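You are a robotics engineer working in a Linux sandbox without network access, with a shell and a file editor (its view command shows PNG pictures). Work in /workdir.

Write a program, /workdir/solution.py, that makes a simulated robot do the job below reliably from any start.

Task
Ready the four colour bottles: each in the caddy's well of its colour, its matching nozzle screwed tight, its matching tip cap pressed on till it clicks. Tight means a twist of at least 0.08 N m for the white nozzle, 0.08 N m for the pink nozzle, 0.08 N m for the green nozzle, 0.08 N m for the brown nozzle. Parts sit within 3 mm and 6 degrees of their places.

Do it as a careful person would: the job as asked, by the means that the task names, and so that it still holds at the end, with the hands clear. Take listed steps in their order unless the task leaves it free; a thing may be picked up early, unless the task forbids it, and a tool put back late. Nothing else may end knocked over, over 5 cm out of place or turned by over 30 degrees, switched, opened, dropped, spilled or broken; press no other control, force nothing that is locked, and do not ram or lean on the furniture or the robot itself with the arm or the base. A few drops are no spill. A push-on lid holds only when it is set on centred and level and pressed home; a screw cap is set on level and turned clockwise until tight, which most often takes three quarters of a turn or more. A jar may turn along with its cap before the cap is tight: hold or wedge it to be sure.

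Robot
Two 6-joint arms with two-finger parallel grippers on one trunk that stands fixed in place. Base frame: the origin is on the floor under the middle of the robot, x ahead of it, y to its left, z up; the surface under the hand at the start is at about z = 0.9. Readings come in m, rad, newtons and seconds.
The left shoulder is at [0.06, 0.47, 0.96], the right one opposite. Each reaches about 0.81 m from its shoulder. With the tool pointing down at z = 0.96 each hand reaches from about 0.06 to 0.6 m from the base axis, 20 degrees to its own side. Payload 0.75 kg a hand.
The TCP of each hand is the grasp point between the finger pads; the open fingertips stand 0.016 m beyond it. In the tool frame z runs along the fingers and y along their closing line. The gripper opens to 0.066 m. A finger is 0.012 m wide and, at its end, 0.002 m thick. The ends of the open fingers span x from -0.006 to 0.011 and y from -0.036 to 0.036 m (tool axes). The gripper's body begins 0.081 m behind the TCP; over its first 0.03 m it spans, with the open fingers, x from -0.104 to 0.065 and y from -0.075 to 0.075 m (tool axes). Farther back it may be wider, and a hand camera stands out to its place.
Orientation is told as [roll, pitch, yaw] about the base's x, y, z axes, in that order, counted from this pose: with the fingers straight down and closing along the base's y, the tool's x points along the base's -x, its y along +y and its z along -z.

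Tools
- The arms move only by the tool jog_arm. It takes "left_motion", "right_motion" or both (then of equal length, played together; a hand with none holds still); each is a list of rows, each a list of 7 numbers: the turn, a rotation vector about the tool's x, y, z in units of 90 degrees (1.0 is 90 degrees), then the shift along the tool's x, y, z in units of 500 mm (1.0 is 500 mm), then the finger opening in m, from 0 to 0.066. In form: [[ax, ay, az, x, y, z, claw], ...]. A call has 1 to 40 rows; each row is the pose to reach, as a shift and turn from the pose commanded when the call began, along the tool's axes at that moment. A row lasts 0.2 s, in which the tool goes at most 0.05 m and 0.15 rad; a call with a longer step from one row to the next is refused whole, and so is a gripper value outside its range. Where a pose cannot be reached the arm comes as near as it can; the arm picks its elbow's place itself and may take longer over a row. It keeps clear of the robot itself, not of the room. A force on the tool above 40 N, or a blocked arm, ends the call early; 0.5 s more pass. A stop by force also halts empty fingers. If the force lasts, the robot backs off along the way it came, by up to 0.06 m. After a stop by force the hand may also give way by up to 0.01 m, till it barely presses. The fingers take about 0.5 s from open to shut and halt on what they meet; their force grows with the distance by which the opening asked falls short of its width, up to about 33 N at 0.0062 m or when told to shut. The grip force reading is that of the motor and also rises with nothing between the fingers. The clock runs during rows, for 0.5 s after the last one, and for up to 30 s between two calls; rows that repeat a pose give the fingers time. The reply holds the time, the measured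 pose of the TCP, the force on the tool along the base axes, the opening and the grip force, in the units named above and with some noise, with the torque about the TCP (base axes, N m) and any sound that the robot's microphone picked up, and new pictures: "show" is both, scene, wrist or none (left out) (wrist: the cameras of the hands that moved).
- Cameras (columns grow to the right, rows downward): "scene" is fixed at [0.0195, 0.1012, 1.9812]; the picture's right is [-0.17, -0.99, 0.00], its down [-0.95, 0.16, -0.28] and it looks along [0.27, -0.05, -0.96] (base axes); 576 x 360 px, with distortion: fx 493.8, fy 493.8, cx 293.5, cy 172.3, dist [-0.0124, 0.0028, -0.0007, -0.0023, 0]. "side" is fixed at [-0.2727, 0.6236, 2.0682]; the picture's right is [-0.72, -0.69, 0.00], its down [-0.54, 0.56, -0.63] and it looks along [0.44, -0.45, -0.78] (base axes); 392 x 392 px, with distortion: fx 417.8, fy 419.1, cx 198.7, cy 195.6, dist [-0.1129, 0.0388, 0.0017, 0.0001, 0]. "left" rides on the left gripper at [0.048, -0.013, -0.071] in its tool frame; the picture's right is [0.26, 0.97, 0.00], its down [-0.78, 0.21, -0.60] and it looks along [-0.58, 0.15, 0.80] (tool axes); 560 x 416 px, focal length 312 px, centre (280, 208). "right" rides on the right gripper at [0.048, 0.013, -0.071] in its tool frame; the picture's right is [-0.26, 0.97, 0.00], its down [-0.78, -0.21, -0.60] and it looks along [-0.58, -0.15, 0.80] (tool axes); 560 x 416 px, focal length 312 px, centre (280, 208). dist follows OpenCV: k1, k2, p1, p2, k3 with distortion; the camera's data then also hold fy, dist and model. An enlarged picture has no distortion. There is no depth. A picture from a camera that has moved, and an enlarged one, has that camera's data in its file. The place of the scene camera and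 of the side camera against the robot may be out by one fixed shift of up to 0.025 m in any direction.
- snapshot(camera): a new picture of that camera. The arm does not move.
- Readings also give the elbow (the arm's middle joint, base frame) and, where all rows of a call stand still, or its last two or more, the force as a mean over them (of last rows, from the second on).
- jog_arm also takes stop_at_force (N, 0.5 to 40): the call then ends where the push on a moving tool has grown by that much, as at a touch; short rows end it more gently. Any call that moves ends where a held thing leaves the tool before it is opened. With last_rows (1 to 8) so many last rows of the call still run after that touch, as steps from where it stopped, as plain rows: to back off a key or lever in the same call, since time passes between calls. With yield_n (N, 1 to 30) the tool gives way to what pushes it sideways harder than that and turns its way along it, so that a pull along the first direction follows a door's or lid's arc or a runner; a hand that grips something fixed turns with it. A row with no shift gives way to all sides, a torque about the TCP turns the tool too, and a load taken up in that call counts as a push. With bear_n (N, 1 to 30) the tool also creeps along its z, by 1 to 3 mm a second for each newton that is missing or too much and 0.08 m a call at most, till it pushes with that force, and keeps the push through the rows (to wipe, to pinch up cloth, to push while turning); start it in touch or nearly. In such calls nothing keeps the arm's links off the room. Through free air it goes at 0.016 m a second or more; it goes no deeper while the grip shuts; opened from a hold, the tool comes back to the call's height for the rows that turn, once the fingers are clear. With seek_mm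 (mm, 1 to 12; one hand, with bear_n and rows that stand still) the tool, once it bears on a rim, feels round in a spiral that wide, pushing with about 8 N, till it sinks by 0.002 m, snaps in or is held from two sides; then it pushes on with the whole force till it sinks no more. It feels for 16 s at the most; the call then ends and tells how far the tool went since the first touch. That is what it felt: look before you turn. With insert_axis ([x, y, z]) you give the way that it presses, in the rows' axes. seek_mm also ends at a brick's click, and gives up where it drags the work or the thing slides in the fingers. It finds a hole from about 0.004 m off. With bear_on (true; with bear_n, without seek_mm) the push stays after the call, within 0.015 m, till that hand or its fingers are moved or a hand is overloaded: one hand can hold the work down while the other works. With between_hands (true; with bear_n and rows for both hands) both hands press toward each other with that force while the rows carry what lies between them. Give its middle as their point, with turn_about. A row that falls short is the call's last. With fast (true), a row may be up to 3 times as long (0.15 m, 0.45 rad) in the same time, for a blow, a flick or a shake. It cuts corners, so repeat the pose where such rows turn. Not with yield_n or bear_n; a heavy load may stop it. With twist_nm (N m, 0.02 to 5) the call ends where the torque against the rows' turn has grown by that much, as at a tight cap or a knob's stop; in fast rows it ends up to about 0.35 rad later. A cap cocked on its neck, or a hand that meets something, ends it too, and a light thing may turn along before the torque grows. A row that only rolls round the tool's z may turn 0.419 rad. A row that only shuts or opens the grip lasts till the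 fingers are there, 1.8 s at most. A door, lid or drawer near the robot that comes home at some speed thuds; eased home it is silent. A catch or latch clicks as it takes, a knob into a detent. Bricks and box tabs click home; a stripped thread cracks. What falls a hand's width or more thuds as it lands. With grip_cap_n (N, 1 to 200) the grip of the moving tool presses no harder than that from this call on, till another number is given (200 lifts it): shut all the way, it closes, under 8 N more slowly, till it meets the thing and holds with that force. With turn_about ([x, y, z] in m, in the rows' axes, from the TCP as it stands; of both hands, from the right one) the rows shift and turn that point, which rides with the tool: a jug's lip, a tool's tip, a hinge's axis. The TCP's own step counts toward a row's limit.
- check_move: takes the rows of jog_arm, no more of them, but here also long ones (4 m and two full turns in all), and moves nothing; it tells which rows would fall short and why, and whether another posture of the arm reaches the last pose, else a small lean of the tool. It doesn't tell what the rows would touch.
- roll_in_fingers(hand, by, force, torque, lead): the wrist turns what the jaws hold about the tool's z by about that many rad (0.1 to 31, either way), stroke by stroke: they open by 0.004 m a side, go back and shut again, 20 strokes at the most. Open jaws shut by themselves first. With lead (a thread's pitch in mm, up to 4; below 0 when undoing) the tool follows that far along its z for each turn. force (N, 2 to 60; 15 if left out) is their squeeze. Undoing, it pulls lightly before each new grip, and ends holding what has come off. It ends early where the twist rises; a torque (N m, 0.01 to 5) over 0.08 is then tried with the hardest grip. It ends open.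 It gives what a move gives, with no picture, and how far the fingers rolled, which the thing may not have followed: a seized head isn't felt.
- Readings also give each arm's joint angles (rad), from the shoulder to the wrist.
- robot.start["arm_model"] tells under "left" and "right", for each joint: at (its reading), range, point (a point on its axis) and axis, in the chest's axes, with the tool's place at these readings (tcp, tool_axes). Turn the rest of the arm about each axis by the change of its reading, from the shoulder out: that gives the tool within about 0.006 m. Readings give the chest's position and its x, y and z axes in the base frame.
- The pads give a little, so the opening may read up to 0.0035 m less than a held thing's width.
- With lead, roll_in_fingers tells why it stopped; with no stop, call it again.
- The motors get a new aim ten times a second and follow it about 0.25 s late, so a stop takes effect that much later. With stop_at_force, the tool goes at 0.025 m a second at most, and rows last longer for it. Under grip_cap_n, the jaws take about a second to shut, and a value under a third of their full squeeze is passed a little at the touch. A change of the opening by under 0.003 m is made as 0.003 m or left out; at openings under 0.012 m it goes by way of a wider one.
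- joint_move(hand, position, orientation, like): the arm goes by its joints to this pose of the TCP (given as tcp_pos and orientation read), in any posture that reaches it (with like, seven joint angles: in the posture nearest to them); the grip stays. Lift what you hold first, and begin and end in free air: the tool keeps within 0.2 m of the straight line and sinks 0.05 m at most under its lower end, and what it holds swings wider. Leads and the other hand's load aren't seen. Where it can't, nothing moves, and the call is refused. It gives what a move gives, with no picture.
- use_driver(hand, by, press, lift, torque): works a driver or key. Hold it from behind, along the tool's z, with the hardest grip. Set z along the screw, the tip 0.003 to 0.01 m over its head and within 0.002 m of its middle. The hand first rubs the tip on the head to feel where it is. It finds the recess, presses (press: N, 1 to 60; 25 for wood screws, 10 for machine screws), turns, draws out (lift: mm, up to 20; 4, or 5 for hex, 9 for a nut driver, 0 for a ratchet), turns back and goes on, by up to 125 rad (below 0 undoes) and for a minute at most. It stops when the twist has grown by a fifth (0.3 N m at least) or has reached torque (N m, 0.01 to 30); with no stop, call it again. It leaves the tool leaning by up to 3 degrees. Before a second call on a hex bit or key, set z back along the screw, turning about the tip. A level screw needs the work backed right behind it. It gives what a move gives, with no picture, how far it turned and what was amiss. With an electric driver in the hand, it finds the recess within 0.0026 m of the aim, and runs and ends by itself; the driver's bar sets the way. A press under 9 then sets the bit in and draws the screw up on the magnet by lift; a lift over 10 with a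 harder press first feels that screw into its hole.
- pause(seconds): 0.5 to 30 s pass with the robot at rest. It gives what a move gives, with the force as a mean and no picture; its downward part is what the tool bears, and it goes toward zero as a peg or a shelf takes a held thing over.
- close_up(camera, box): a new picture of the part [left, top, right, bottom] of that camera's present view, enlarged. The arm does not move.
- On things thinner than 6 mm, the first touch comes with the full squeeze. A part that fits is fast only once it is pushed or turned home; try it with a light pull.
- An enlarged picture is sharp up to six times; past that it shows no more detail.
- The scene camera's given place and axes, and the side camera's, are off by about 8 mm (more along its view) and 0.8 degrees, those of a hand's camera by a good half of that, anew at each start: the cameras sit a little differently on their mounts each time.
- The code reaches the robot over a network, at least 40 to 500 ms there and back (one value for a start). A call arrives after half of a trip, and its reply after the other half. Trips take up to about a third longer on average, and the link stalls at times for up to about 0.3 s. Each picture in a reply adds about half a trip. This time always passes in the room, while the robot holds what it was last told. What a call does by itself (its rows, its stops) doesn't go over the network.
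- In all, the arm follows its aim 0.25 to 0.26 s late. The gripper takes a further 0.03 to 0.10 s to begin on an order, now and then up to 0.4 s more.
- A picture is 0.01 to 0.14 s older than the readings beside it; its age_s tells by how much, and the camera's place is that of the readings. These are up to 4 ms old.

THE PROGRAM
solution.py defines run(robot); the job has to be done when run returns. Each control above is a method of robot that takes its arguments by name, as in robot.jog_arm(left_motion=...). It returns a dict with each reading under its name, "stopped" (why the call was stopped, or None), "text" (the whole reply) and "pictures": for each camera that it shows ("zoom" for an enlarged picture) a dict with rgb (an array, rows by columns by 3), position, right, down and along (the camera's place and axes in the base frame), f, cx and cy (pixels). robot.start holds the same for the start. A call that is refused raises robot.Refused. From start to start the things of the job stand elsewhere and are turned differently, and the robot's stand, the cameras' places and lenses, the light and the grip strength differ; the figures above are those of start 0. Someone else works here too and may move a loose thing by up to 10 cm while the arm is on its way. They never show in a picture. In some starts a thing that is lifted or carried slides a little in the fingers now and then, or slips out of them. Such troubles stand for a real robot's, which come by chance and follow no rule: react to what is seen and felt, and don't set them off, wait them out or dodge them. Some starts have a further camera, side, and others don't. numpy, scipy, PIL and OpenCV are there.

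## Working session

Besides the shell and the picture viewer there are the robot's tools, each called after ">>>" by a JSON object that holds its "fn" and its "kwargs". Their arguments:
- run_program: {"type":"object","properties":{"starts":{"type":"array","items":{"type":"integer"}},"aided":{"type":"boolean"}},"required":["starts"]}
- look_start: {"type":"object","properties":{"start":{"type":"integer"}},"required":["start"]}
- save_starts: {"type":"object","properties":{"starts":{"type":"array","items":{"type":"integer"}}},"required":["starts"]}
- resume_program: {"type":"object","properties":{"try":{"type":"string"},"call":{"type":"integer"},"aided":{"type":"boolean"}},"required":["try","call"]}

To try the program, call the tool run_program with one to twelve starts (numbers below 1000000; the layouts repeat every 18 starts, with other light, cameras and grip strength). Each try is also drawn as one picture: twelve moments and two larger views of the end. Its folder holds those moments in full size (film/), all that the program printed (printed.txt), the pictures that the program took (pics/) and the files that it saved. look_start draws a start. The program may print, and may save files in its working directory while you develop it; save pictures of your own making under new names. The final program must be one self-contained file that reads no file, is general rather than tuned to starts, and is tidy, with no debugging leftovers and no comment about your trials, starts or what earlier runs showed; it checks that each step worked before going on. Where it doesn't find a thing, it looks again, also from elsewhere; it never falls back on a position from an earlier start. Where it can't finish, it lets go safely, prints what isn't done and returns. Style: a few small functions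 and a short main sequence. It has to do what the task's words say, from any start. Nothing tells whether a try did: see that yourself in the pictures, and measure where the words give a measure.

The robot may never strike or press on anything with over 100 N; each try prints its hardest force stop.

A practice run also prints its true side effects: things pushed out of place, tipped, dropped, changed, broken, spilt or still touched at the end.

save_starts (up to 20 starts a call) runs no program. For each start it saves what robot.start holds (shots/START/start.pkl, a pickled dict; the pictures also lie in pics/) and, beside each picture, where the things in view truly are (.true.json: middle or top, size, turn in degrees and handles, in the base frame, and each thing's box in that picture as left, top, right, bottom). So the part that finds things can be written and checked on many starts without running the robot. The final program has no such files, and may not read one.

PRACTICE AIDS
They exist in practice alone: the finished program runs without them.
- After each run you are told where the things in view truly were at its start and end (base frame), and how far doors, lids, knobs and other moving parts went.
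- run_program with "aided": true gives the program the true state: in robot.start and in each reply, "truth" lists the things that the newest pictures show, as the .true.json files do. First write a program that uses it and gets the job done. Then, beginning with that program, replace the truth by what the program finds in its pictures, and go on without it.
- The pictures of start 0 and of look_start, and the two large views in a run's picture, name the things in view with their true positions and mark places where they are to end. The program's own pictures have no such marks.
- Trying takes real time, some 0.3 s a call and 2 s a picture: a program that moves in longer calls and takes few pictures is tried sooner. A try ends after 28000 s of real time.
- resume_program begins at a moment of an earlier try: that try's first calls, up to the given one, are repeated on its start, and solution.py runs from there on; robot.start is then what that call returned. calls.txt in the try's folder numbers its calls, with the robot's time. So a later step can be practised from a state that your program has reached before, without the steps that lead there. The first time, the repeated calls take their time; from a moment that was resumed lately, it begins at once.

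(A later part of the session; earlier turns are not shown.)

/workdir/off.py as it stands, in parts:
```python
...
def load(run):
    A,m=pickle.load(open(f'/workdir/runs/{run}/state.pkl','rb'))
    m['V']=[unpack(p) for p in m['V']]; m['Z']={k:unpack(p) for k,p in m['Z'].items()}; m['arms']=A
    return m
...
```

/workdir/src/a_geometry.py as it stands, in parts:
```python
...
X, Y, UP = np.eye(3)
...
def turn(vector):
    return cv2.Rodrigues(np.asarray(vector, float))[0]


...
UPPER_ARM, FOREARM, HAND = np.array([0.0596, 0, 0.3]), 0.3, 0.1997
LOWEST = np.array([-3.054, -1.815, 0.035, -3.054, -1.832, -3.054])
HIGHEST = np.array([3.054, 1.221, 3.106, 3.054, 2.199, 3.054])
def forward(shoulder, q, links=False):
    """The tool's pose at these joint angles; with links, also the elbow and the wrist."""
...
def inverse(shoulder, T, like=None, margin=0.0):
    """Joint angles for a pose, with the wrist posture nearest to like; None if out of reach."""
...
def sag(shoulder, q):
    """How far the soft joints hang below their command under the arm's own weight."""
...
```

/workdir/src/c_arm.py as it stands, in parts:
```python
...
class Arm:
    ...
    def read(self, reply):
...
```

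```bash
cd /workdir && cat dev/head.py dev/e11.py off.py dev/an14.py dev/an12.py dev/an11.py
```

```text
import pickle, time, os, sys
np.set_printoptions(precision=4, suppress=True, linewidth=220)
_LOG = []
def log(*a):
    with open('log.txt', 'a') as f: print(*a, file=f)
def truth(r): return {t['name']: t for t in r.get('truth', [])}
def save_state(name, arms, **more):
    pickle.dump(([{k: v for k, v in a.__dict__.items() if k in ('mount', 'offsets', 'biases', 'aim', 'opening', 'lead', 'fingers_mount', 'trim')} for a in arms], more), open(name, 'wb'))
def load_state(name, arms):
    A, more = pickle.load(open(name, 'rb'))
    for a, d in zip(arms, A): a.__dict__.update(d); a.read(a.robot.start)
    return more
def extra(r):
    return ' | '.join(l for l in r['text'].split('\n') if not l.startswith(('left_', 'right_', 'chest', 't:', 'left joints', 'right joints')))
def resume(robot, run):
    arms = [Arm(robot, 'right'), Arm(robot, 'left')]
    more = load_state('/workdir/runs/' + run, arms)
    return arms, more
def zoom(A, centre, radius, name=None):
    v = A.look(); c = v.project(centre); r = max(35, v.f * radius / norm(centre - v.T[:3, 3]))
    box = [c[0] - r * 560 / 416, c[1] - r, c[0] + r * 560 / 416, c[1] + r]
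    dx = max(0, -box[0]) - max(0, box[2] - 560); dy = max(0, -box[1]) - max(0, box[3] - 416)
    box = np.clip(np.add(box, [dx, dy, dx, dy]), 0, [560, 416, 560, 416])
    p = A.robot.close_up(camera=A.side, box=[int(b) for b in box])['pictures']['zoom']
    if name:
        cv2.imwrite(name + '.png', p['rgb'][::-1, ::-1, ::-1].copy())
        pickle.dump(dict(rgb=p['rgb'], f=p['f'], cx=p['cx'], cy=p['cy'], T=v.T, centre=centre, tool=A.tool, width=A.width, pos=p['position'], along=p['along']), open(name + '.pkl', 'wb'))
    return p
_N = [0]
def draw(view, items, name):
    im = np.clip(view.image, 0, 255).astype(np.uint8)[..., ::-1].copy()
    im[view.free < 1] = im[view.free < 1] // 2 + np.array([60, 0, 0], np.uint8)
    for shape, T in items:
        pts = view.project(apply(T, CADDY_EDGES[0])) if shape is None else shape.outline(view, T)[1]
        for q in np.clip(pts, -9, 2000): cv2.circle(im, (int(q[0] * 4) - 2, int(q[1] * 4) - 2), 3, (0, 255, 255), -1, cv2.LINE_AA, 2)
    _N[0] += 1
    cv2.imwrite('d%03d_%s.jpg' % (_N[0], name), im[::-1, ::-1])
def tr(A, *names):
    t = truth(A.reply)
    return [(n, t[n]['centre'], t[n]['yaw'], t[n].get('tilt')) for n in t if any(k in n for k in names)]
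def st(A, tag, *names):
    r = A.reply; s = A.side
    log(tag, 't', r['t'], 'p', (A.tool[:3, 3] * 1e3).round(1), 'F', r[s + '_wrist_force'], 'M', r[s + '_ft_torque'], 'w', r[s + '_gripper_width'], r[s + '_finger_force'], r['stopped'], extra(r)[:300], *tr(A, *names))
def pack(v): return dict(rgb=v.rgb, f=v.f, cx=v.centre[0], cy=v.centre[1], T=v.T, free=v.free.astype(np.uint8))
def park(a): a.jump(pose(leaning(0, 0), [0.27, -0.47 * a.sign, 1.17]))
def run(robot):
    arms = [Arm(robot, 'right'), Arm(robot, 'left')]
    for a in arms[::-1]:
        park(a)
        log('mount', measure_mount(a), between(a.listed_mount, a.mount) * 1e3)
    R, L = arms
    T, q = R.vantages([.3, -.1, 1.3], [.38, 0, .9])[0]
    R.jump(T, q); v = R.look(); first = pack(v)
    caddy, m = search_caddy(v, (.4, 0), .22, np.arange(0, 360, 6) * DEG)
    log('search', m, caddy[:3, 3], yaw_of(caddy) / DEG)
    caddy = calibrate(arms, caddy)
    log('caddy', caddy[:3, 3], yaw_of(caddy) / DEG, truth(robot.start).get('colour caddy'))
    for a in arms: log(a.offsets[:6] / DEG, a.offsets[6:] * 1e3, between(a.fingers_mount, a.mount) * 1e3)
    V = []; Z = {}; TR = truth(robot.start)
    for a, eyes in ((R, [(.25, .08, .33, -.02), (.26, .25, .35, .2), (.44, .2, .5, .16), (.5, .34, .55, .32), (.55, .47, .58, .47), (.5, .62, .54, .62), (.3, .6, .36, .58), (.33, .42, .38, .4)]),
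                    (L, [(.25, .08, .33, .0), (.42, .16, .48, .14), (.5, .36, .5, .34), (.25, .44, .38, .38), (.22, .25, .38, .25)])):
        pass
        for x, y, tx, ty in eyes:
            eye = np.array([x, -y * a.sign, 1.31])
            ways = a.vantages(eye, [tx, -ty * a.sign, .9])
            if not ways: log('no way', eye); continue
            a.jump(*ways[0]); v = a.look(); V.append(pack(v)); TR.update(truth(a.reply)); log(eye, ways[0][1].round(1), a.reply['t'])
        for n, t in list(TR.items()):
            c = np.array(t['centre'])
            if n.split()[0] not in COLOURS or (c[1] > 0) != (a is L): continue
            eye = c * [1, 1, 0] + [0, 0, 1.22 if 'bottle' in n else 1.19] + unit((a.shoulder - c) * [1, 1, 0]) * (.13 if 'bottle' in n else .07)
            ways = a.vantages(eye, c)
            if not ways: log('no way', n); continue
            a.jump(*ways[0]); Z[n] = pack(a.zoom(c + np.r_[np.eye(3), -np.eye(3)] * (.07 if 'bottle' in n else .035)))
        park(a)
    save_state('state.pkl', arms, caddy=caddy, V=V, Z=Z, TR=TR, first=first)
import glob,pickle,sys,json
src=''.join(open(f).read() for f in sorted(glob.glob('/workdir/src/[a-y]_*.py')))
exec(compile(src,'lib','exec'))
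np.set_printoptions(precision=4, suppress=True, linewidth=220)
from mont import mont
def log(*a): pass
def unpack(p):
    v=View(p,p['T']); v.free=p['free'].astype(np.float32); return v
def load(run):
    A,m=pickle.load(open(f'/workdir/runs/{run}/state.pkl','rb'))
    m['V']=[unpack(p) for p in m['V']]; m['Z']={k:unpack(p) for k,p in m['Z'].items()}; m['arms']=A
    return m
def bgr(im): return np.clip(im,0,255).astype(np.uint8)[...,::-1].copy()
def drawn(view, items, text=''):
    im = bgr(view.rgb)
    for shape, T in items:
        for q in np.clip(shape.outline(view, T)[1], -9, 2000): cv2.circle(im, (int(q[0] * 4) - 2, int(q[1] * 4) - 2), 6, (0, 255, 255), -1, cv2.LINE_AA, 2)
    cv2.putText(im,text,(4,400),0,1,(0,0,255),2)
    return im
SH={'bottle':BOTTLE,'nozzle':NOZZLE,'cap':CAP}
import sys,time,warnings; sys.path.insert(0,'/workdir'); warnings.simplefilter('ignore')
from off import *
rng=np.random.default_rng(0); bad=[]; P={}
for s in (8,12,13,7,3,11,14,10):
    m=load(f'027_start{s}'); out=[]; t0=time.time()
    for n,v in m['Z'].items():
        sh=SH[n.split()[-1]]; t=m['TR'][n]; c=np.array(t['centre'])
        spot=np.r_[c[:2]+rng.uniform(-.6,.6,2)*sh.radius,.904]
        T,q=recognise(sh,v,spot,sh.radius+.006,sh.tilts[:1] if sh is BOTTLE else sh.tilts)
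        col=colour_of(sh,v,T); e=(sh.middle(T)-c)*1e3; tilt=angle(T[:3,2],UP)/DEG
        P[s,n]=T
        ok=col==n.split()[0] and abs(tilt-t['tilt'])<8 and norm(e[:2])<9
        out.append('%s%s %.2f %+.1f%s'%(n[0],sh.name[0],q,e[2],'' if ok else ' BAD %s %d %s'%(col,tilt,e.round(0))))
        if not ok or q<.8: bad.append(drawn(v,[(sh,T)],'%d %.2f'%(s,q)))
    print(s,' | '.join(out),round(time.time()-t0))
if bad: mont(bad[:24],'v/m.png',6,320)
pickle.dump(P,open('poses.pkl','wb'))
import sys,time,warnings; sys.path.insert(0,'/workdir'); warnings.simplefilter('ignore')
from off import *
CELL=.002
GRID=np.stack(np.meshgrid(np.arange(.16,.8,CELL),np.arange(-.8,.6,CELL),[TABLE],indexing='ij'),-1)[:,:,0]
def blur(im,s): return cv2.GaussianBlur(im,(0,0),s)
def disc(r): return cv2.getStructuringElement(cv2.MORPH_ELLIPSE,(2*round(r/CELL)+1,)*2)
def dis(views):
    L=[]
    for v in views:
        g=tones(v.image)[...,0]; w=cv2.erode(v.free,np.ones((9,9)))
        s=np.hypot(*np.gradient(blur(g,1.5)))
        px=v.project(GRID); d=sample(s,px); d[sample(w,px)<.99]=np.nan; L.append(d)
    L=np.array(L)
    lo=np.nanmin(L,0); 
    ex=np.clip(L-2*np.fmin.reduce([cv2.dilate(np.nan_to_num(l,nan=9),disc(.004)) for l in L]),0,None)
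    E=np.array([np.where(np.isnan(l),np.nan,cv2.dilate(np.nan_to_num(l),disc(.012))) for l in L])
    return np.nan_to_num(np.nanmedian(E,0),nan=1)
ims=[]
for s in (8,12,13,7,3,11,14,10):
    m=load(f'027_start{s}'); t=time.time(); D=dis(m['V']); print(time.time()-t)
    im=cv2.applyColorMap(np.clip(D/.02*255,0,255).astype(np.uint8),cv2.COLORMAP_JET)
    ims.append(im[::-1,::-1].copy())
mont(ims,'v/m.png',3,640)
import sys; sys.path.insert(0,'/workdir')
from off import *
import warnings; warnings.simplefilter('ignore')
xs,ys=np.arange(.75,.15,-.002),np.arange(.6,-.8,-.002)
G=np.stack(np.meshgrid(xs,ys,indexing='ij')+(np.zeros((len(xs),len(ys))),),-1)
ims=[]
for s in (8,12,13,7,3,11,14,10):
    m=load(f'027_start{s}'); L=[]
    for v in m['V']:
        px=v.project(G+UP*.905); im=sample(v.image,px); im[~v.sees(px)]=np.nan; L.append(im)
    L=np.array(L); ims.append(bgr(np.nan_to_num(np.nanmedian(L,0))))
    if s==8: cnt=np.isfinite(L[...,0]).sum(0)
ims.append(cv2.applyColorMap((cnt*30).astype(np.uint8),cv2.COLORMAP_JET))
mont(ims,'v/m.png',3,640)
```

```bash
cd /workdir && cat src/a_geometry.py src/b_views.py dev/ph.py mont.py
```

```text
"""Ready four colour bottles: bottles into the caddy, nozzles screwed tight, tip caps clicked on.

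Each hand is first calibrated on its own fingers and on the caddy. Things are found by fitting
their shapes to the pictures of the hand cameras, and are looked at again before and after each step.
Lengths are in m, angles in rad, poses are 4 x 4 matrices in the base frame.
"""
import itertools

import cv2
import numpy as np
from numpy.linalg import inv, norm
from scipy.optimize import least_squares
from scipy.spatial.transform import Rotation

X, Y, UP = np.eye(3)
DEG = np.pi / 180
COLOURS = ("white", "pink", "green", "brown")
TABLE = 0.9


class Trouble(Exception):
    """A step did not work out."""


# ---------------------------------------------------------------- geometry

def unit(v):
    return np.asarray(v, float) / norm(v, axis=-1, keepdims=True)


def turn(vector):
    return cv2.Rodrigues(np.asarray(vector, float))[0]


def rotvec(R):
    return Rotation.from_matrix(R).as_rotvec()


def pose(R=np.eye(3), p=(0, 0, 0)):
    T = np.eye(4)
    T[:3, :3], T[:3, 3] = R, p
    return T


def apply(T, points):
    return np.asarray(points) @ T[:3, :3].T + T[:3, 3]


def shifted(T, by):
    return pose(T[:3, :3], T[:3, 3] + by)


def nudged(T, step):
    """T turned by step[:3] about its own origin and shifted by step[3:]."""
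    return pose(turn(step[:3]) @ T[:3, :3], T[:3, 3] + step[3:])


def between(A, B):
    """The step that nudges A into B."""
    return np.r_[rotvec(B[:3, :3] @ A[:3, :3].T), B[:3, 3] - A[:3, 3]]


def line(A, B, step, arc):
    """Poses from A (left out) to B, no farther apart than this step and arc."""
    way = between(A, B)
    count = int(max(norm(way[:3]) / arc, norm(way[3:]) / step)) + 1
    return [nudged(A, way * k / count) for k in range(1, count + 1)]


def angle(a, b):
    return np.arccos(np.clip(unit(a) @ unit(b), -1, 1))


def heading(azimuth):
    return np.array([np.cos(azimuth), np.sin(azimuth), 0])


def frame(axis, p=(0, 0, 0)):
    """A pose whose z is the given axis."""
    z = unit(axis)
    x = unit(np.cross(Y if abs(z[1]) < 0.9 else X, z))
    return pose(np.stack([x, np.cross(z, x), z], 1), p)


def leaning(azimuth, tilt, roll=0.0):
    """Axes of a tool whose fingers lean from straight down toward the azimuth."""
    return turn(UP * azimuth) @ turn(Y * (np.pi - tilt)) @ turn(UP * roll)


# ---------------------------------------------------------------- kinematics

UPPER_ARM, FOREARM, HAND = np.array([0.0596, 0, 0.3]), 0.3, 0.1997
LOWEST = np.array([-3.054, -1.815, 0.035, -3.054, -1.832, -3.054])
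HIGHEST = np.array([3.054, 1.221, 3.106, 3.054, 2.199, 3.054])


def forward(shoulder, q, links=False):
    """The tool's pose at these joint angles; with links, also the elbow and the wrist."""
    upper = turn(UP * q[0]) @ turn(Y * q[1])
    fore = upper @ turn(Y * q[2])
    R = fore @ turn(UP * q[3]) @ turn(Y * q[4]) @ turn(UP * q[5])
    elbow = shoulder + upper @ UPPER_ARM
    wrist = elbow + fore[:, 2] * FOREARM
    T = pose(R, wrist + R[:, 2] * HAND)
    return (T, elbow, wrist) if links else T


def inverse(shoulder, T, like=None, margin=0.0):
    """Joint angles for a pose, with the wrist posture nearest to like; None if out of reach."""
    wrist = T[:3, 3] - T[:3, 2] * HAND - shoulder
    upper, crank = norm(UPPER_ARM), np.arctan2(UPPER_ARM[0], UPPER_ARM[2])
    bend = (wrist @ wrist - upper ** 2 - FOREARM ** 2) / (2 * upper * FOREARM)
    if abs(bend) > 1:
        return None
    bend, swing = np.arccos(bend), np.arctan2(wrist[1], wrist[0])
    lift = (np.arctan2(norm(wrist[:2]), wrist[2]) - crank
            - np.arctan2(FOREARM * np.sin(bend), upper + FOREARM * np.cos(bend)))
    M = (turn(UP * swing) @ turn(Y * (lift + bend + crank))).T @ T[:3, :3]
    ways = [np.array([swing, lift, bend + crank, np.arctan2(s * M[1, 2], s * M[0, 2]),
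                      s * np.arccos(np.clip(M[2, 2], -1, 1)), np.arctan2(s * M[2, 1], -s * M[2, 0])])
            for s in (1, -1)]
    ways = [q for q in ways if (q > LOWEST + margin).all() and (q < HIGHEST - margin).all()]
    return min(ways, key=lambda q: abs(q[3]) if like is None else norm(q - like), default=None)


def sag(shoulder, q):
    """How far the soft joints hang below their command under the arm's own weight."""
    T, elbow, wrist = forward(shoulder, q, links=True)
    ahead = heading(q[0])
    hand = (T[:3, :3] @ [-0.01, 0, 0.08]) * 0.7
    at_elbow = (wrist - elbow) * 1.075 + hand
    at_shoulder = (elbow - shoulder) * 2.0 + at_elbow
    torque = 9.81 * np.cross(hand, -UP)
    roll = unit(wrist - elbow)
    pitch = turn(roll * q[3]) @ np.cross(UP, ahead)
    return np.array([0, 0.030 * at_shoulder @ ahead, 0.034 * at_elbow @ ahead,
                     0.015 * torque @ roll, 0.012 * torque @ pitch, 0])


# ---------------------------------------------------------------- pictures and edge fitting

def camera_pose(picture):
    axes = np.stack([picture["right"], picture["down"], picture["along"]], 1)
    return pose(Rotation.from_matrix(axes).as_matrix(), picture["position"])


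class View:
    """A picture, the pose of its camera, and the pixels that no finger hides."""

    def __init__(self, picture, T):
        self.rgb = picture["rgb"]
        self.image = cv2.GaussianBlur(np.asarray(picture["rgb"], np.float32), (0, 0), 0.7)
        self.f, self.centre, self.T = picture["f"], np.array([picture["cx"], picture["cy"]]), T
        self.free = np.ones(self.image.shape[:2], np.float32)
        self.free[:2] = self.free[-2:] = self.free[:, :2] = self.free[:, -2:] = 0

    def project(self, points, T=None):
        T = self.T if T is None else T
        local = (np.asarray(points) - T[:3, 3]) @ T[:3, :3]
        return self.centre + self.f * local[..., :2] / np.maximum(local[..., 2:], 0.005)

    def hit(self, pixel, height):
        """Where the ray through a pixel meets the level plane at this height."""
        ray = self.T[:3, :3] @ np.r_[(np.asarray(pixel) - self.centre) / self.f, 1]
        return self.T[:3, 3] + ray * (height - self.T[2, 3]) / min(ray[2], -1e-6)

    def hide(self, points):
        """Mark what lies behind the hull of these points as hidden."""
        hull = cv2.convexHull(np.clip(self.project(points), -2e4, 2e4).astype(np.int32))
        cv2.fillConvexPoly(self.free, hull, 0)
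        cv2.polylines(self.free, [hull], True, 0, int(3 + self.f / 200))

    def sees(self, pixels):
        return sample(self.free, pixels) > 0.99

    def normals(self, points, tangents, T=None):
        pixels = self.project(points, T)
        along = unit(self.project(points + 1e-5 * tangents, T) - pixels + 1e-12)
        return pixels, along[:, ::-1] * [-1, 1]

    def edges(self, pixels, normals, reach):
        """The likeliest colour edge across each outline point: its pixel and its strength."""
        steps = np.arange(-reach - 1, reach + 1.01, 0.5)
        profile = sample(self.image, pixels[:, None] + steps[:, None] * normals[:, None])
        slope, steps = norm(profile[:, 2:] - profile[:, :-2], axis=-1), steps[1:-1]
        before, here, after = slope[:, :-2], slope[:, 1:-1], slope[:, 2:]
        score = np.sqrt(here) * (here >= before) * (here >= after) * np.exp(-0.5 * (steps[1:-1] / reach) ** 2)
        best = np.arange(len(pixels)), score.argmax(1)
        a, b, c = before[best], here[best], after[best]
        offset = steps[1:-1][best[1]] + 0.5 * np.clip(0.5 * (a - c) / np.minimum(a - 2 * b + c, -1e-6), -1, 1)
        found = pixels + offset[:, None] * normals
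        return found, b * (score[best] > 0) * self.sees(found)


def sample(image, pixels):
    """The image's values at pixel positions; zero outside it."""
    flat = np.asarray(pixels, np.float32).reshape(-1, 2) - 0.5
    grid = np.resize(flat, (-(-len(flat) // 512), 512, 2))
    values = cv2.remap(image, grid, None, cv2.INTER_LINEAR).reshape(-1, *image.shape[2:])
    return values[:len(flat)].reshape(*np.shape(pixels)[:-1], *image.shape[2:])


def tones(rgb):
    """Brightness, red against green, and green against blue; the light only shifts these."""
    logs = np.log(np.asarray(rgb, np.float32) + 8)
    return logs @ np.array([[0.17, 2, 0], [0.17, -2, 1.5], [0.17, 0, -1.5]], np.float32)


def solve(residuals, size, scale):
    return least_squares(residuals, np.zeros(size), loss="cauchy", f_scale=scale, x_scale=0.01, max_nfev=8).x


class Trace:
    """Outline points of a shape, and the edges found for them in one view."""

    def __init__(self, view, points, pixels, normals, reach, weakest=4):
        found, strength = view.edges(pixels, normals, reach)
        keep = strength > weakest
        self.view, self.shown = view, int(view.sees(pixels).sum())
        self.points, self.found, self.normals = points[keep], found[keep], normals[keep]

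    def misses(self, T, camera=None):
        """Distances in pixels between those edges and the shape at pose T."""
        return ((self.view.project(apply(T, self.points), camera) - self.found) * self.normals).sum(1)


def trace_edges(view, T, points, tangents, reach, camera=None, weakest=4):
    return Trace(view, points, *view.normals(apply(T, points), tangents @ T[:3, :3].T, camera), reach, weakest)


# ---------------------------------------------------------------- the fingers

FINGER_END = np.array([0.0029, 0, 0.0163])


def finger_edges(opening):
    """Points and directions, in the tool frame, of the straight edges at the ends of both fingers."""
    lines = (([0.0049, 0.0023, 0], [0.2103, 0.4236, -1], np.linspace(0.001, 0.022, 12)),
             ([-0.0049, 0, 0], [-0.3494, 0.097, -1], np.linspace(0.001, 0.04, 16)),
             ([-0.0049, 0, 0], [1, 0, 0], np.linspace(0.0015, 0.0085, 8)))
    points = np.vstack([FINGER_END + Y * opening / 2 + a + np.outer(t, d) for a, d, t in lines])
    tangents = np.vstack([np.tile(d, (len(t), 1)) for a, d, t in lines])
    return np.vstack([points, points * [1, -1, 1]]), np.vstack([tangents, tangents * [1, -1, 1]])


BLADE = np.array([(-4.9, 0, 0), (4.9, 0, 0), (-4.9, 2.3, 0), (4.9, 2.3, 0),
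                  (-31, 7.3, -75), (-31, 11.5, -75), (16, 4.8, -53), (16, 24.7, -53)]) / 1000
KNUCKLE = np.array([(18 + 6.7 * np.cos(a), y, -64.7 + 6.7 * np.sin(a)) for a in np.arange(7) * 30 * DEG
                    for y in (7.7, 25.7)] + [(x, y, -96) for x in (-20, 25) for y in (9, 25.7)]) / 1000


def finger(block, opening, side):
    return (FINGER_END + Y * opening / 2 + block) * [1, side, 1]


def hide_fingers(view, tool, opening):
    for side, block in itertools.product((1, -1), (BLADE, KNUCKLE)):
        view.hide(apply(tool, finger(block, opening, side)))


def fit_mount(mount, shots):
    """The camera's true pose in the tool frame from (view, opening) pairs, and the share of edges that fit."""
    view, opening = shots[0]
    points, tangents = finger_edges(opening)
    across = 5 * view.normals(points, tangents, mount)[1]
    shifts = np.array(list(itertools.product(np.arange(-0.018, 0.0181, 0.0015), repeat=3)))
    pixels, grey = view.project(points - shifts[:, None], mount), view.image.max(2)
    sides = sample(grey, pixels + across), sample(grey, pixels - across)
    contrast = np.clip(abs(sides[0] - sides[1]), 0, 60) * (np.minimum(*sides) < 80)
    step = np.r_[0, 0, 0, shifts[(contrast.sum(1) - 5e5 * (shifts ** 2).sum(1)).argmax()]]
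    for reach in (8, 5, 3, 2):
        traces = [trace_edges(v, np.eye(4), *finger_edges(w), reach, nudged(mount, step), 15) for v, w in shots]

        def misses(x):
            return np.concatenate([t.misses(np.eye(4), nudged(mount, step + x)) for t in traces])

        step = step + solve(lambda x: np.r_[misses(x), 30 * (step + x)], 6, reach / 4)
    return nudged(mount, step), (abs(misses(np.zeros(6))) < 0.7).sum() / len(points) / len(shots)


# ---------------------------------------------------------------- the caddy

CADDY_SIZE, WELL_RADIUS = np.array([0.288, 0.09, 0.042]), 0.0232
WELLS = {colour: np.array([(k - 1.5) * 0.068, 0.0072, 0]) for k, colour in enumerate(COLOURS)}
LABEL_SIZE, LABEL_SHIFT = (0.048, 0.017), -0.0395 * Y
LABEL_RGB = dict(white=(215, 208, 205), pink=(200, 95, 130), green=(100, 150, 80), brown=(88, 65, 56))


def rectangle(centre, width, depth, step):
    points, tangents = [], []
    for along, out, length, gap in ((X, Y, width, depth), (Y, X, depth, width)):
        count = round(length / step)
        for t, side in itertools.product((np.arange(count) + 0.5) / count - 0.5, (0.5, -0.5)):
            points.append(centre + along * t * length + out * side * gap)
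            tangents.append(along)
    return np.array(points), np.array(tangents)


def caddy_edges():
    """Points and directions of the edges on the caddy's top, whose middle is the origin."""
    ring = np.array([heading(a) for a in np.arange(24) * 15 * DEG])
    lines = [rectangle(np.zeros(3), *CADDY_SIZE[:2], 0.0075)]
    for well in WELLS.values():
        lines += [(well + WELL_RADIUS * ring - 0.002 * UP, np.cross(UP, ring)),
                  rectangle(well + LABEL_SHIFT, *LABEL_SIZE, 0.004)]
    return [np.vstack(part) for part in zip(*lines)]


def caddy_spots():
    """Points on the caddy's top and the tones expected there."""
    spots = [((x, y, 0), (178, 138, 90)) for x in np.linspace(-0.136, 0.136, 5) for y in (-0.03, 0.005, 0.036)]
    for colour, well in WELLS.items():
        spots += [(well + 0.012 * heading(a * DEG), (72, 52, 34)) for a in (30, 150, 270)]
        spots += [(well + LABEL_SHIFT + x * X, LABEL_RGB[colour]) for x in (-0.012, 0.012)]
    return np.array([s[0] for s in spots]), tones([s[1] for s in spots])


CADDY_EDGES, CADDY_SPOTS = caddy_edges(), caddy_spots()


def caddy_pose(x, y, yaw):
    return pose(turn(UP * yaw), (x, y, TABLE + CADDY_SIZE[2]))


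def search_caddy(view, middle, span, yaws):
    """The caddy's pose within span of middle at which the colours match best, and the match (0 to 1)."""
    spots, expected = CADDY_SPOTS
    steps = np.arange(-span, span + 1e-6, 0.006)
    places = np.array([(middle[0] + x, middle[1] + y, 0) for x in steps for y in steps])
    image, best = tones(view.image), (None, -1.0)
    for yaw in yaws:
        pixels = view.project(places[:, None] + apply(caddy_pose(0, 0, yaw), spots))
        seen = view.sees(pixels)[..., None]
        count = seen.sum(1, keepdims=True) + 1e-6
        a, b = ((t - (t * seen).sum(1, keepdims=True) / count) * seen for t in (sample(image, pixels), expected))
        match = (a * b).sum((1, 2)) / np.sqrt((a * a).sum((1, 2)) * (b * b).sum((1, 2)) + 1e-6)
        match *= np.minimum(count.ravel() / (0.7 * len(spots)), 1)
        if match.max() > best[1]:
            best = caddy_pose(*places[match.argmax(), :2], yaw), match.max()
    return best


def trace_caddy(view, caddy):
    """Let the caddy's edges settle on a view whose camera pose is rough; None if they do not fit."""
    for reach in (10, 7, 5, 3, 2, 1.5):
        trace = trace_edges(view, caddy, *CADDY_EDGES, reach)
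        if len(trace.points) < 60:
            return None
        caddy = nudged(caddy, solve(lambda x: trace.misses(nudged(caddy, x)), 6, reach / 4))
    good = (abs(trace.misses(caddy)) < 0.6).sum()
    return trace if good > max(120, 0.62 * trace.shown) else None
PINCH = np.array([0.0029, 0, 0.009])
def at(point, R): return pose(R, point - R @ PINCH)
def see(A, shape, T, name, hide=(), **k):
    v = A.look(); z = A.zoom(v, apply(T, shape.points))
    for s, H in hide: s.hide(z, H)
    T2, q = fit_shape(shape, [z], T, *((GRIPPED, A.tool[:3, :3]) if 'lifted' in name or 'over' in name else (STANDING,) if 'level' in k and k['level'][2] > .99 else (LYING,))); draw(z, [(shape, T2)], name)
    log(name, round(q, 2), (T2[:3, 3] * 1e3).round(1), T2[:3, 2].round(3), 'moved', ((T2[:3, 3] - T[:3, 3]) * 1e3).round(1))
    return T2
def back(T, d, up=0): return shifted(T, -T[:3, 2] * d + UP * up)
def behind(T, d): return T @ pose(p=np.array([.55, 0, -.83]) * d)
def upright(T): return frame(UP, T[:3, 3])
def put_bottle(L, R, caddy, colour, p, az0, az1, tilt):
    B = frame(UP, p)
    G = at(apply(B, UP * .113), leaning(az0 * DEG, tilt * DEG))
    L.jump(back(G, .06, .03)); L.grip(.05); L.glide(behind(G, .04))
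    B = see(L, BOTTLE, B, 'bottle', level=UP)
    G = at(apply(B, UP * .113), G[:3, :3])
    L.glide(back(G, .03)); L.glide(G); L.settle(G)
    B = see(L, BOTTLE, B, 'bottle at')
    L.grip(0., show='wrist'); st(L, 'grip', colour + ' sq')
    B = see(L, BOTTLE, B, 'bottle gripped'); H = inv(L.tool) @ B
    L.glide(shifted(L.tool, UP * .02)); L.glide(shifted(L.tool, UP * .12), show='wrist'); st(L, 'lift', colour + ' sq')
    H = inv(L.tool) @ see(L, BOTTLE, L.tool @ H, 'bottle lifted')
    W = apply(caddy, WELLS[colour])
    def goal(h):
        R0 = leaning(az1 * DEG, tilt * DEG); ax = R0 @ H[:3, 2]
        R1 = turn(np.cross(ax, UP)) @ R0
        return pose(R1, W + UP * h - R1 @ H[:3, 3])
    L.glide(shifted(goal(.10), [-.02, .1, 0])); L.glide(goal(.01))
    H = inv(L.tool) @ see(L, BOTTLE, L.tool @ H, 'bottle over')
    L.glide(goal(.005)); L.settle(goal(.005)); st(L, 'over')
    for h in (-.005, -.015, -.03, -.036, -.042):
        L.glide(goal(h), step=.005, show='wrist'); st(L, 'down %g' % h, colour + ' sq')
    B = see(L, BOTTLE, L.tool @ H, 'bottle in')
    L.glide(shifted(L.tool, UP * 0.001))
    L.grip(.05, show='wrist'); st(L, 'open', colour + ' sq')
    L.glide(back(L.tool, .05, .02))
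    B = see(L, BOTTLE, B, 'bottle left', level=UP); log('well', W * 1e3)
    return B
def held_goal(H, R0, p):
    ax = R0 @ H[:3, 2]; R1 = turn(np.cross(ax, UP)) @ R0
    return pose(R1, p - R1 @ H[:3, 3])
def pick(A, shape, N, h, Rm, name, opening, key):
    G = at(apply(N, UP * h), Rm)
    A.jump(back(G, .06, .05)); A.grip(opening); A.glide(shifted(behind(G, .04), UP * .01))
    N = see(A, shape, N, name, level=N[:3, 2])
    G = at(apply(N, UP * h), Rm)
    A.glide(back(G, .02)); A.settle(back(G, .02)); A.glide(G); A.settle(G)
    N = see(A, shape, N, name + ' at')
    A.grip(0., show='wrist'); st(A, 'grip', key)
    H = inv(A.tool) @ see(A, shape, N, name + ' gripped')
    A.glide(shifted(A.tool, UP * .03)); A.glide(shifted(A.tool, UP * .11), show='wrist'); st(A, 'lift', key)
    return inv(A.tool) @ see(A, shape, A.tool @ H, name + ' lifted')
def about(T, p, a): return pose(p=p) @ pose(turn(UP * a)) @ pose(p=-np.asarray(p)) @ T
import sys,cv2,numpy as np
def mont(files,out,cols=3,w=None,labels=None):
    ims=[cv2.imread(f) if isinstance(f,str) else f for f in files]
    W=w or max(i.shape[1] for i in ims)
    ims=[cv2.resize(i,(W,int(i.shape[0]*W/i.shape[1])),interpolation=cv2.INTER_AREA) if i.shape[1]!=W else i.copy() for i in ims]
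    H=max(i.shape[0] for i in ims)
    rows=-(-len(ims)//cols)
    M=np.zeros((H*rows,W*cols,3),np.uint8)
    for k,i in enumerate(ims):
        lab=labels[k] if labels else (files[k].split('/')[-1][:-4] if isinstance(files[k],str) else str(k))
        cv2.putText(i,lab,(4,14),0,0.45,(0,255,255),1)
        M[k//cols*H:k//cols*H+i.shape[0],k%cols*W:k%cols*W+W]=i
    cv2.imwrite(out,M)
if __name__=='__main__':
    mont(sys.argv[4:],sys.argv[1],int(sys.argv[2]),int(sys.argv[3]) or None)
```

View /workdir/v/m.png

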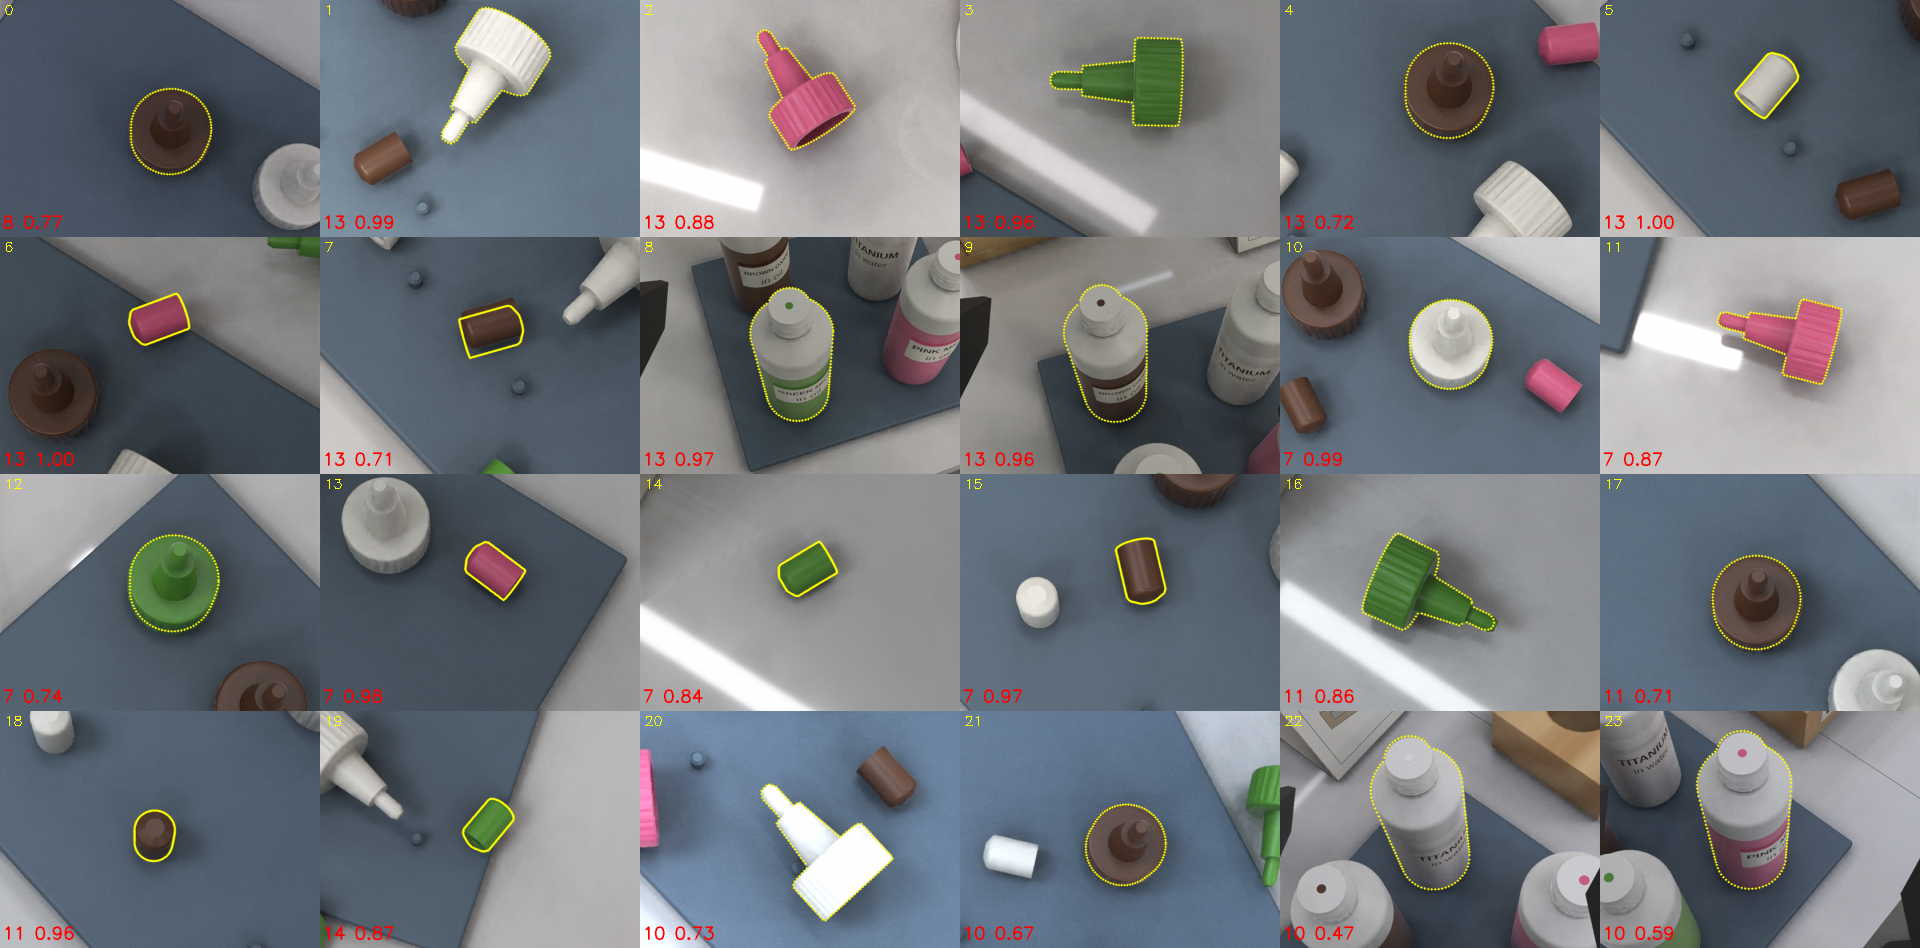

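View /workdir/start0/pics/000_scene.png

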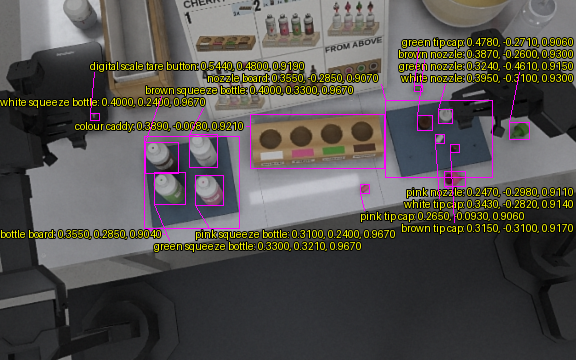

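```bash
cd /workdir && mkdir -p old && cp -r src old/src1 && python3 - <<'E'
import re
p='src/a_geometry.py'; s=open(p).read()
a=s.index('def inverse('); b=s.index('def sag(')
s=s[:a]+'''def inverse(shoulder, T):
    """Joint angles for a pose, with the wrist bent forward; None if it is too far."""
    wrist = T[:3, 3] - T[:3, 2] * HAND - shoulder
    upper, crank = norm(UPPER_ARM), np.arctan2(UPPER_ARM[0], UPPER_ARM[2])
    bend = (wrist @ wrist - upper ** 2 - FOREARM ** 2) / (2 * upper * FOREARM)
    if abs(bend) > 1:
        return None
    bend, swing = np.arccos(bend), np.arctan2(wrist[1], wrist[0])
    lift = (np.arctan2(norm(wrist[:2]), wrist[2]) - crank
            - np.arctan2(FOREARM * np.sin(bend), upper + FOREARM * np.cos(bend)))
    M = (turn(UP * swing) @ turn(Y * (lift + bend + crank))).T @ T[:3, :3]
    return np.array([swing, lift, bend + crank, np.arctan2(M[1, 2], M[0, 2]),
                     np.arccos(np.clip(M[2, 2], -1, 1)), np.arctan2(M[2, 1], -M[2, 0])])


def leeway(q):
    """How far the joints stay from their limits and from a straight elbow or wrist."""
    return -1.0 if q is None else min((q - LOWEST).min(), (HIGHEST - q).min())


'''+s[b:]
s=s.replace("LOWEST = np.array([-3.054, -1.815, 0.035, -3.054, -1.832, -3.054])","LOWEST = np.array([-1.9, -1.815, 0.35, -3.054, 0.15, -3.054])")
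s=s.replace("HIGHEST = np.array([3.054, 1.221, 3.106, 3.054, 2.199, 3.054])","HIGHEST = np.array([1.9, 1.221, 3.106, 3.054, 2.199, 3.054])\nSTIFFNESS = np.array([43, 250, 235, 67, 80, 16])")
s+='''

def windup(shoulder, q, force):
    """How far the commands must lead the soft joints for the tool to push with this force."""
    slopes = [forward(shoulder, q + step)[:3, 3] - forward(shoulder, q)[:3, 3] for step in np.eye(6) * 1e-4]
    return np.dot(slopes, force) * 1e4 / STIFFNESS
'''
s=s.replace('''def frame(axis''','''def azimuth_of(v):
    return np.arctan2(v[1], v[0])


def frame(axis''')
open(p,'w').write(s)
E
python3 - <<'E'
import pickle,numpy as np
L=pickle.load(open('/workdir/layouts.pkl','rb'))
print(type(L), list(L)[:3] if isinstance(L,dict) else len(L))
l=L[0]
for k,v in (l.items() if isinstance(l,dict) else enumerate(l)): print(k, str(v)[:170])
E
```

```text
<class 'dict'> [0, 1, 2]
colour caddy {'name': 'colour caddy', 'centre': [0.389, -0.008, 0.921], 'size': [0.288, 0.09, 0.042], 'yaw': -96.0, 'tilt': 0, 'foot_top_z': [0.9, 0.942]}
white squeeze bottle {'name': 'white squeeze bottle', 'centre': [0.4, 0.24, 0.967], 'size': [0.045, 0.045, 0.119], 'yaw': -100.0, 'tilt': 0, 'foot_top_z': [0.908, 1.027]}
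pink squeeze bottle {'name': 'pink squeeze bottle', 'centre': [0.31, 0.24, 0.967], 'size': [0.045, 0.045, 0.119], 'yaw': -92.0, 'tilt': 0, 'foot_top_z': [0.908, 1.027]}
green squeeze bottle {'name': 'green squeeze bottle', 'centre': [0.33, 0.321, 0.967], 'size': [0.045, 0.045, 0.119], 'yaw': -7.0, 'tilt': 0, 'foot_top_z': [0.908, 1.027]}
brown squeeze bottle {'name': 'brown squeeze bottle', 'centre': [0.4, 0.33, 0.967], 'size': [0.045, 0.045, 0.119], 'yaw': -76.0, 'tilt': 0, 'foot_top_z': [0.908, 1.027], 'box': [0, 0, 127, 41
white nozzle {'name': 'white nozzle', 'centre': [0.395, -0.31, 0.93], 'size': [0.03, 0.03, 0.045], 'yaw': -90.0, 'tilt': 0, 'foot_top_z': [0.908, 0.953]}
pink nozzle {'name': 'pink nozzle', 'centre': [0.247, -0.298, 0.911], 'size': [0.03, 0.03, 0.045], 'yaw': -168.0, 'tilt': 114, 'foot_top_z': [0.883, 0.938]}
green nozzle {'name': 'green nozzle', 'centre': [0.324, -0.461, 0.915], 'size': [0.03, 0.03, 0.045], 'yaw': 114.0, 'tilt': 90, 'foot_top_z': [0.9, 0.93]}
brown nozzle {'name': 'brown nozzle', 'centre': [0.387, -0.26, 0.93], 'size': [0.03, 0.03, 0.045], 'yaw': -90.0, 'tilt': 0, 'foot_top_z': [0.908, 0.953]}
white tip cap {'name': 'white tip cap', 'centre': [0.343, -0.282, 0.914], 'size': [0.013, 0.013, 0.019], 'yaw': -55.0, 'tilt': 90, 'foot_top_z': [0.908, 0.921]}
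pink tip cap {'name': 'pink tip cap', 'centre': [0.265, -0.093, 0.906], 'size': [0.013, 0.013, 0.019], 'yaw': 117.0, 'tilt': 90, 'foot_top_z': [0.9, 0.913]}
green tip cap {'name': 'green tip cap', 'centre': [0.478, -0.271, 0.906], 'size': [0.013, 0.013, 0.019], 'yaw': 74.0, 'tilt': 90, 'foot_top_z': [0.9, 0.913]}
brown tip cap {'name': 'brown tip cap', 'centre': [0.315, -0.31, 0.917], 'size': [0.013, 0.013, 0.019], 'yaw': -90.0, 'tilt': 0, 'foot_top_z': [0.908, 0.927]}
nozzle board {'name': 'nozzle board', 'centre': [0.355, -0.285, 0.907], 'size': [0.21, 0.16, 0.014], 'yaw': -90.0, 'tilt': 0, 'foot_top_z': [0.9, 0.914]}
digital scale tare button {'name': 'digital scale tare button', 'centre': [0.544, 0.48, 0.919], 'handles': [[0.544, 0.48, 0.921]], 'moves': 'slides', 'axis': [0.0, 0.0, -1.0], 'now': -0.0, 'shut_o
bottle board {'name': 'bottle board', 'centre': [0.355, 0.285, 0.904], 'size': [0.19, 0.18, 0.008], 'yaw': -90.0, 'tilt': 0, 'foot_top_z': [0.9, 0.908], 'box': [57, 0, 170, 63]}
```

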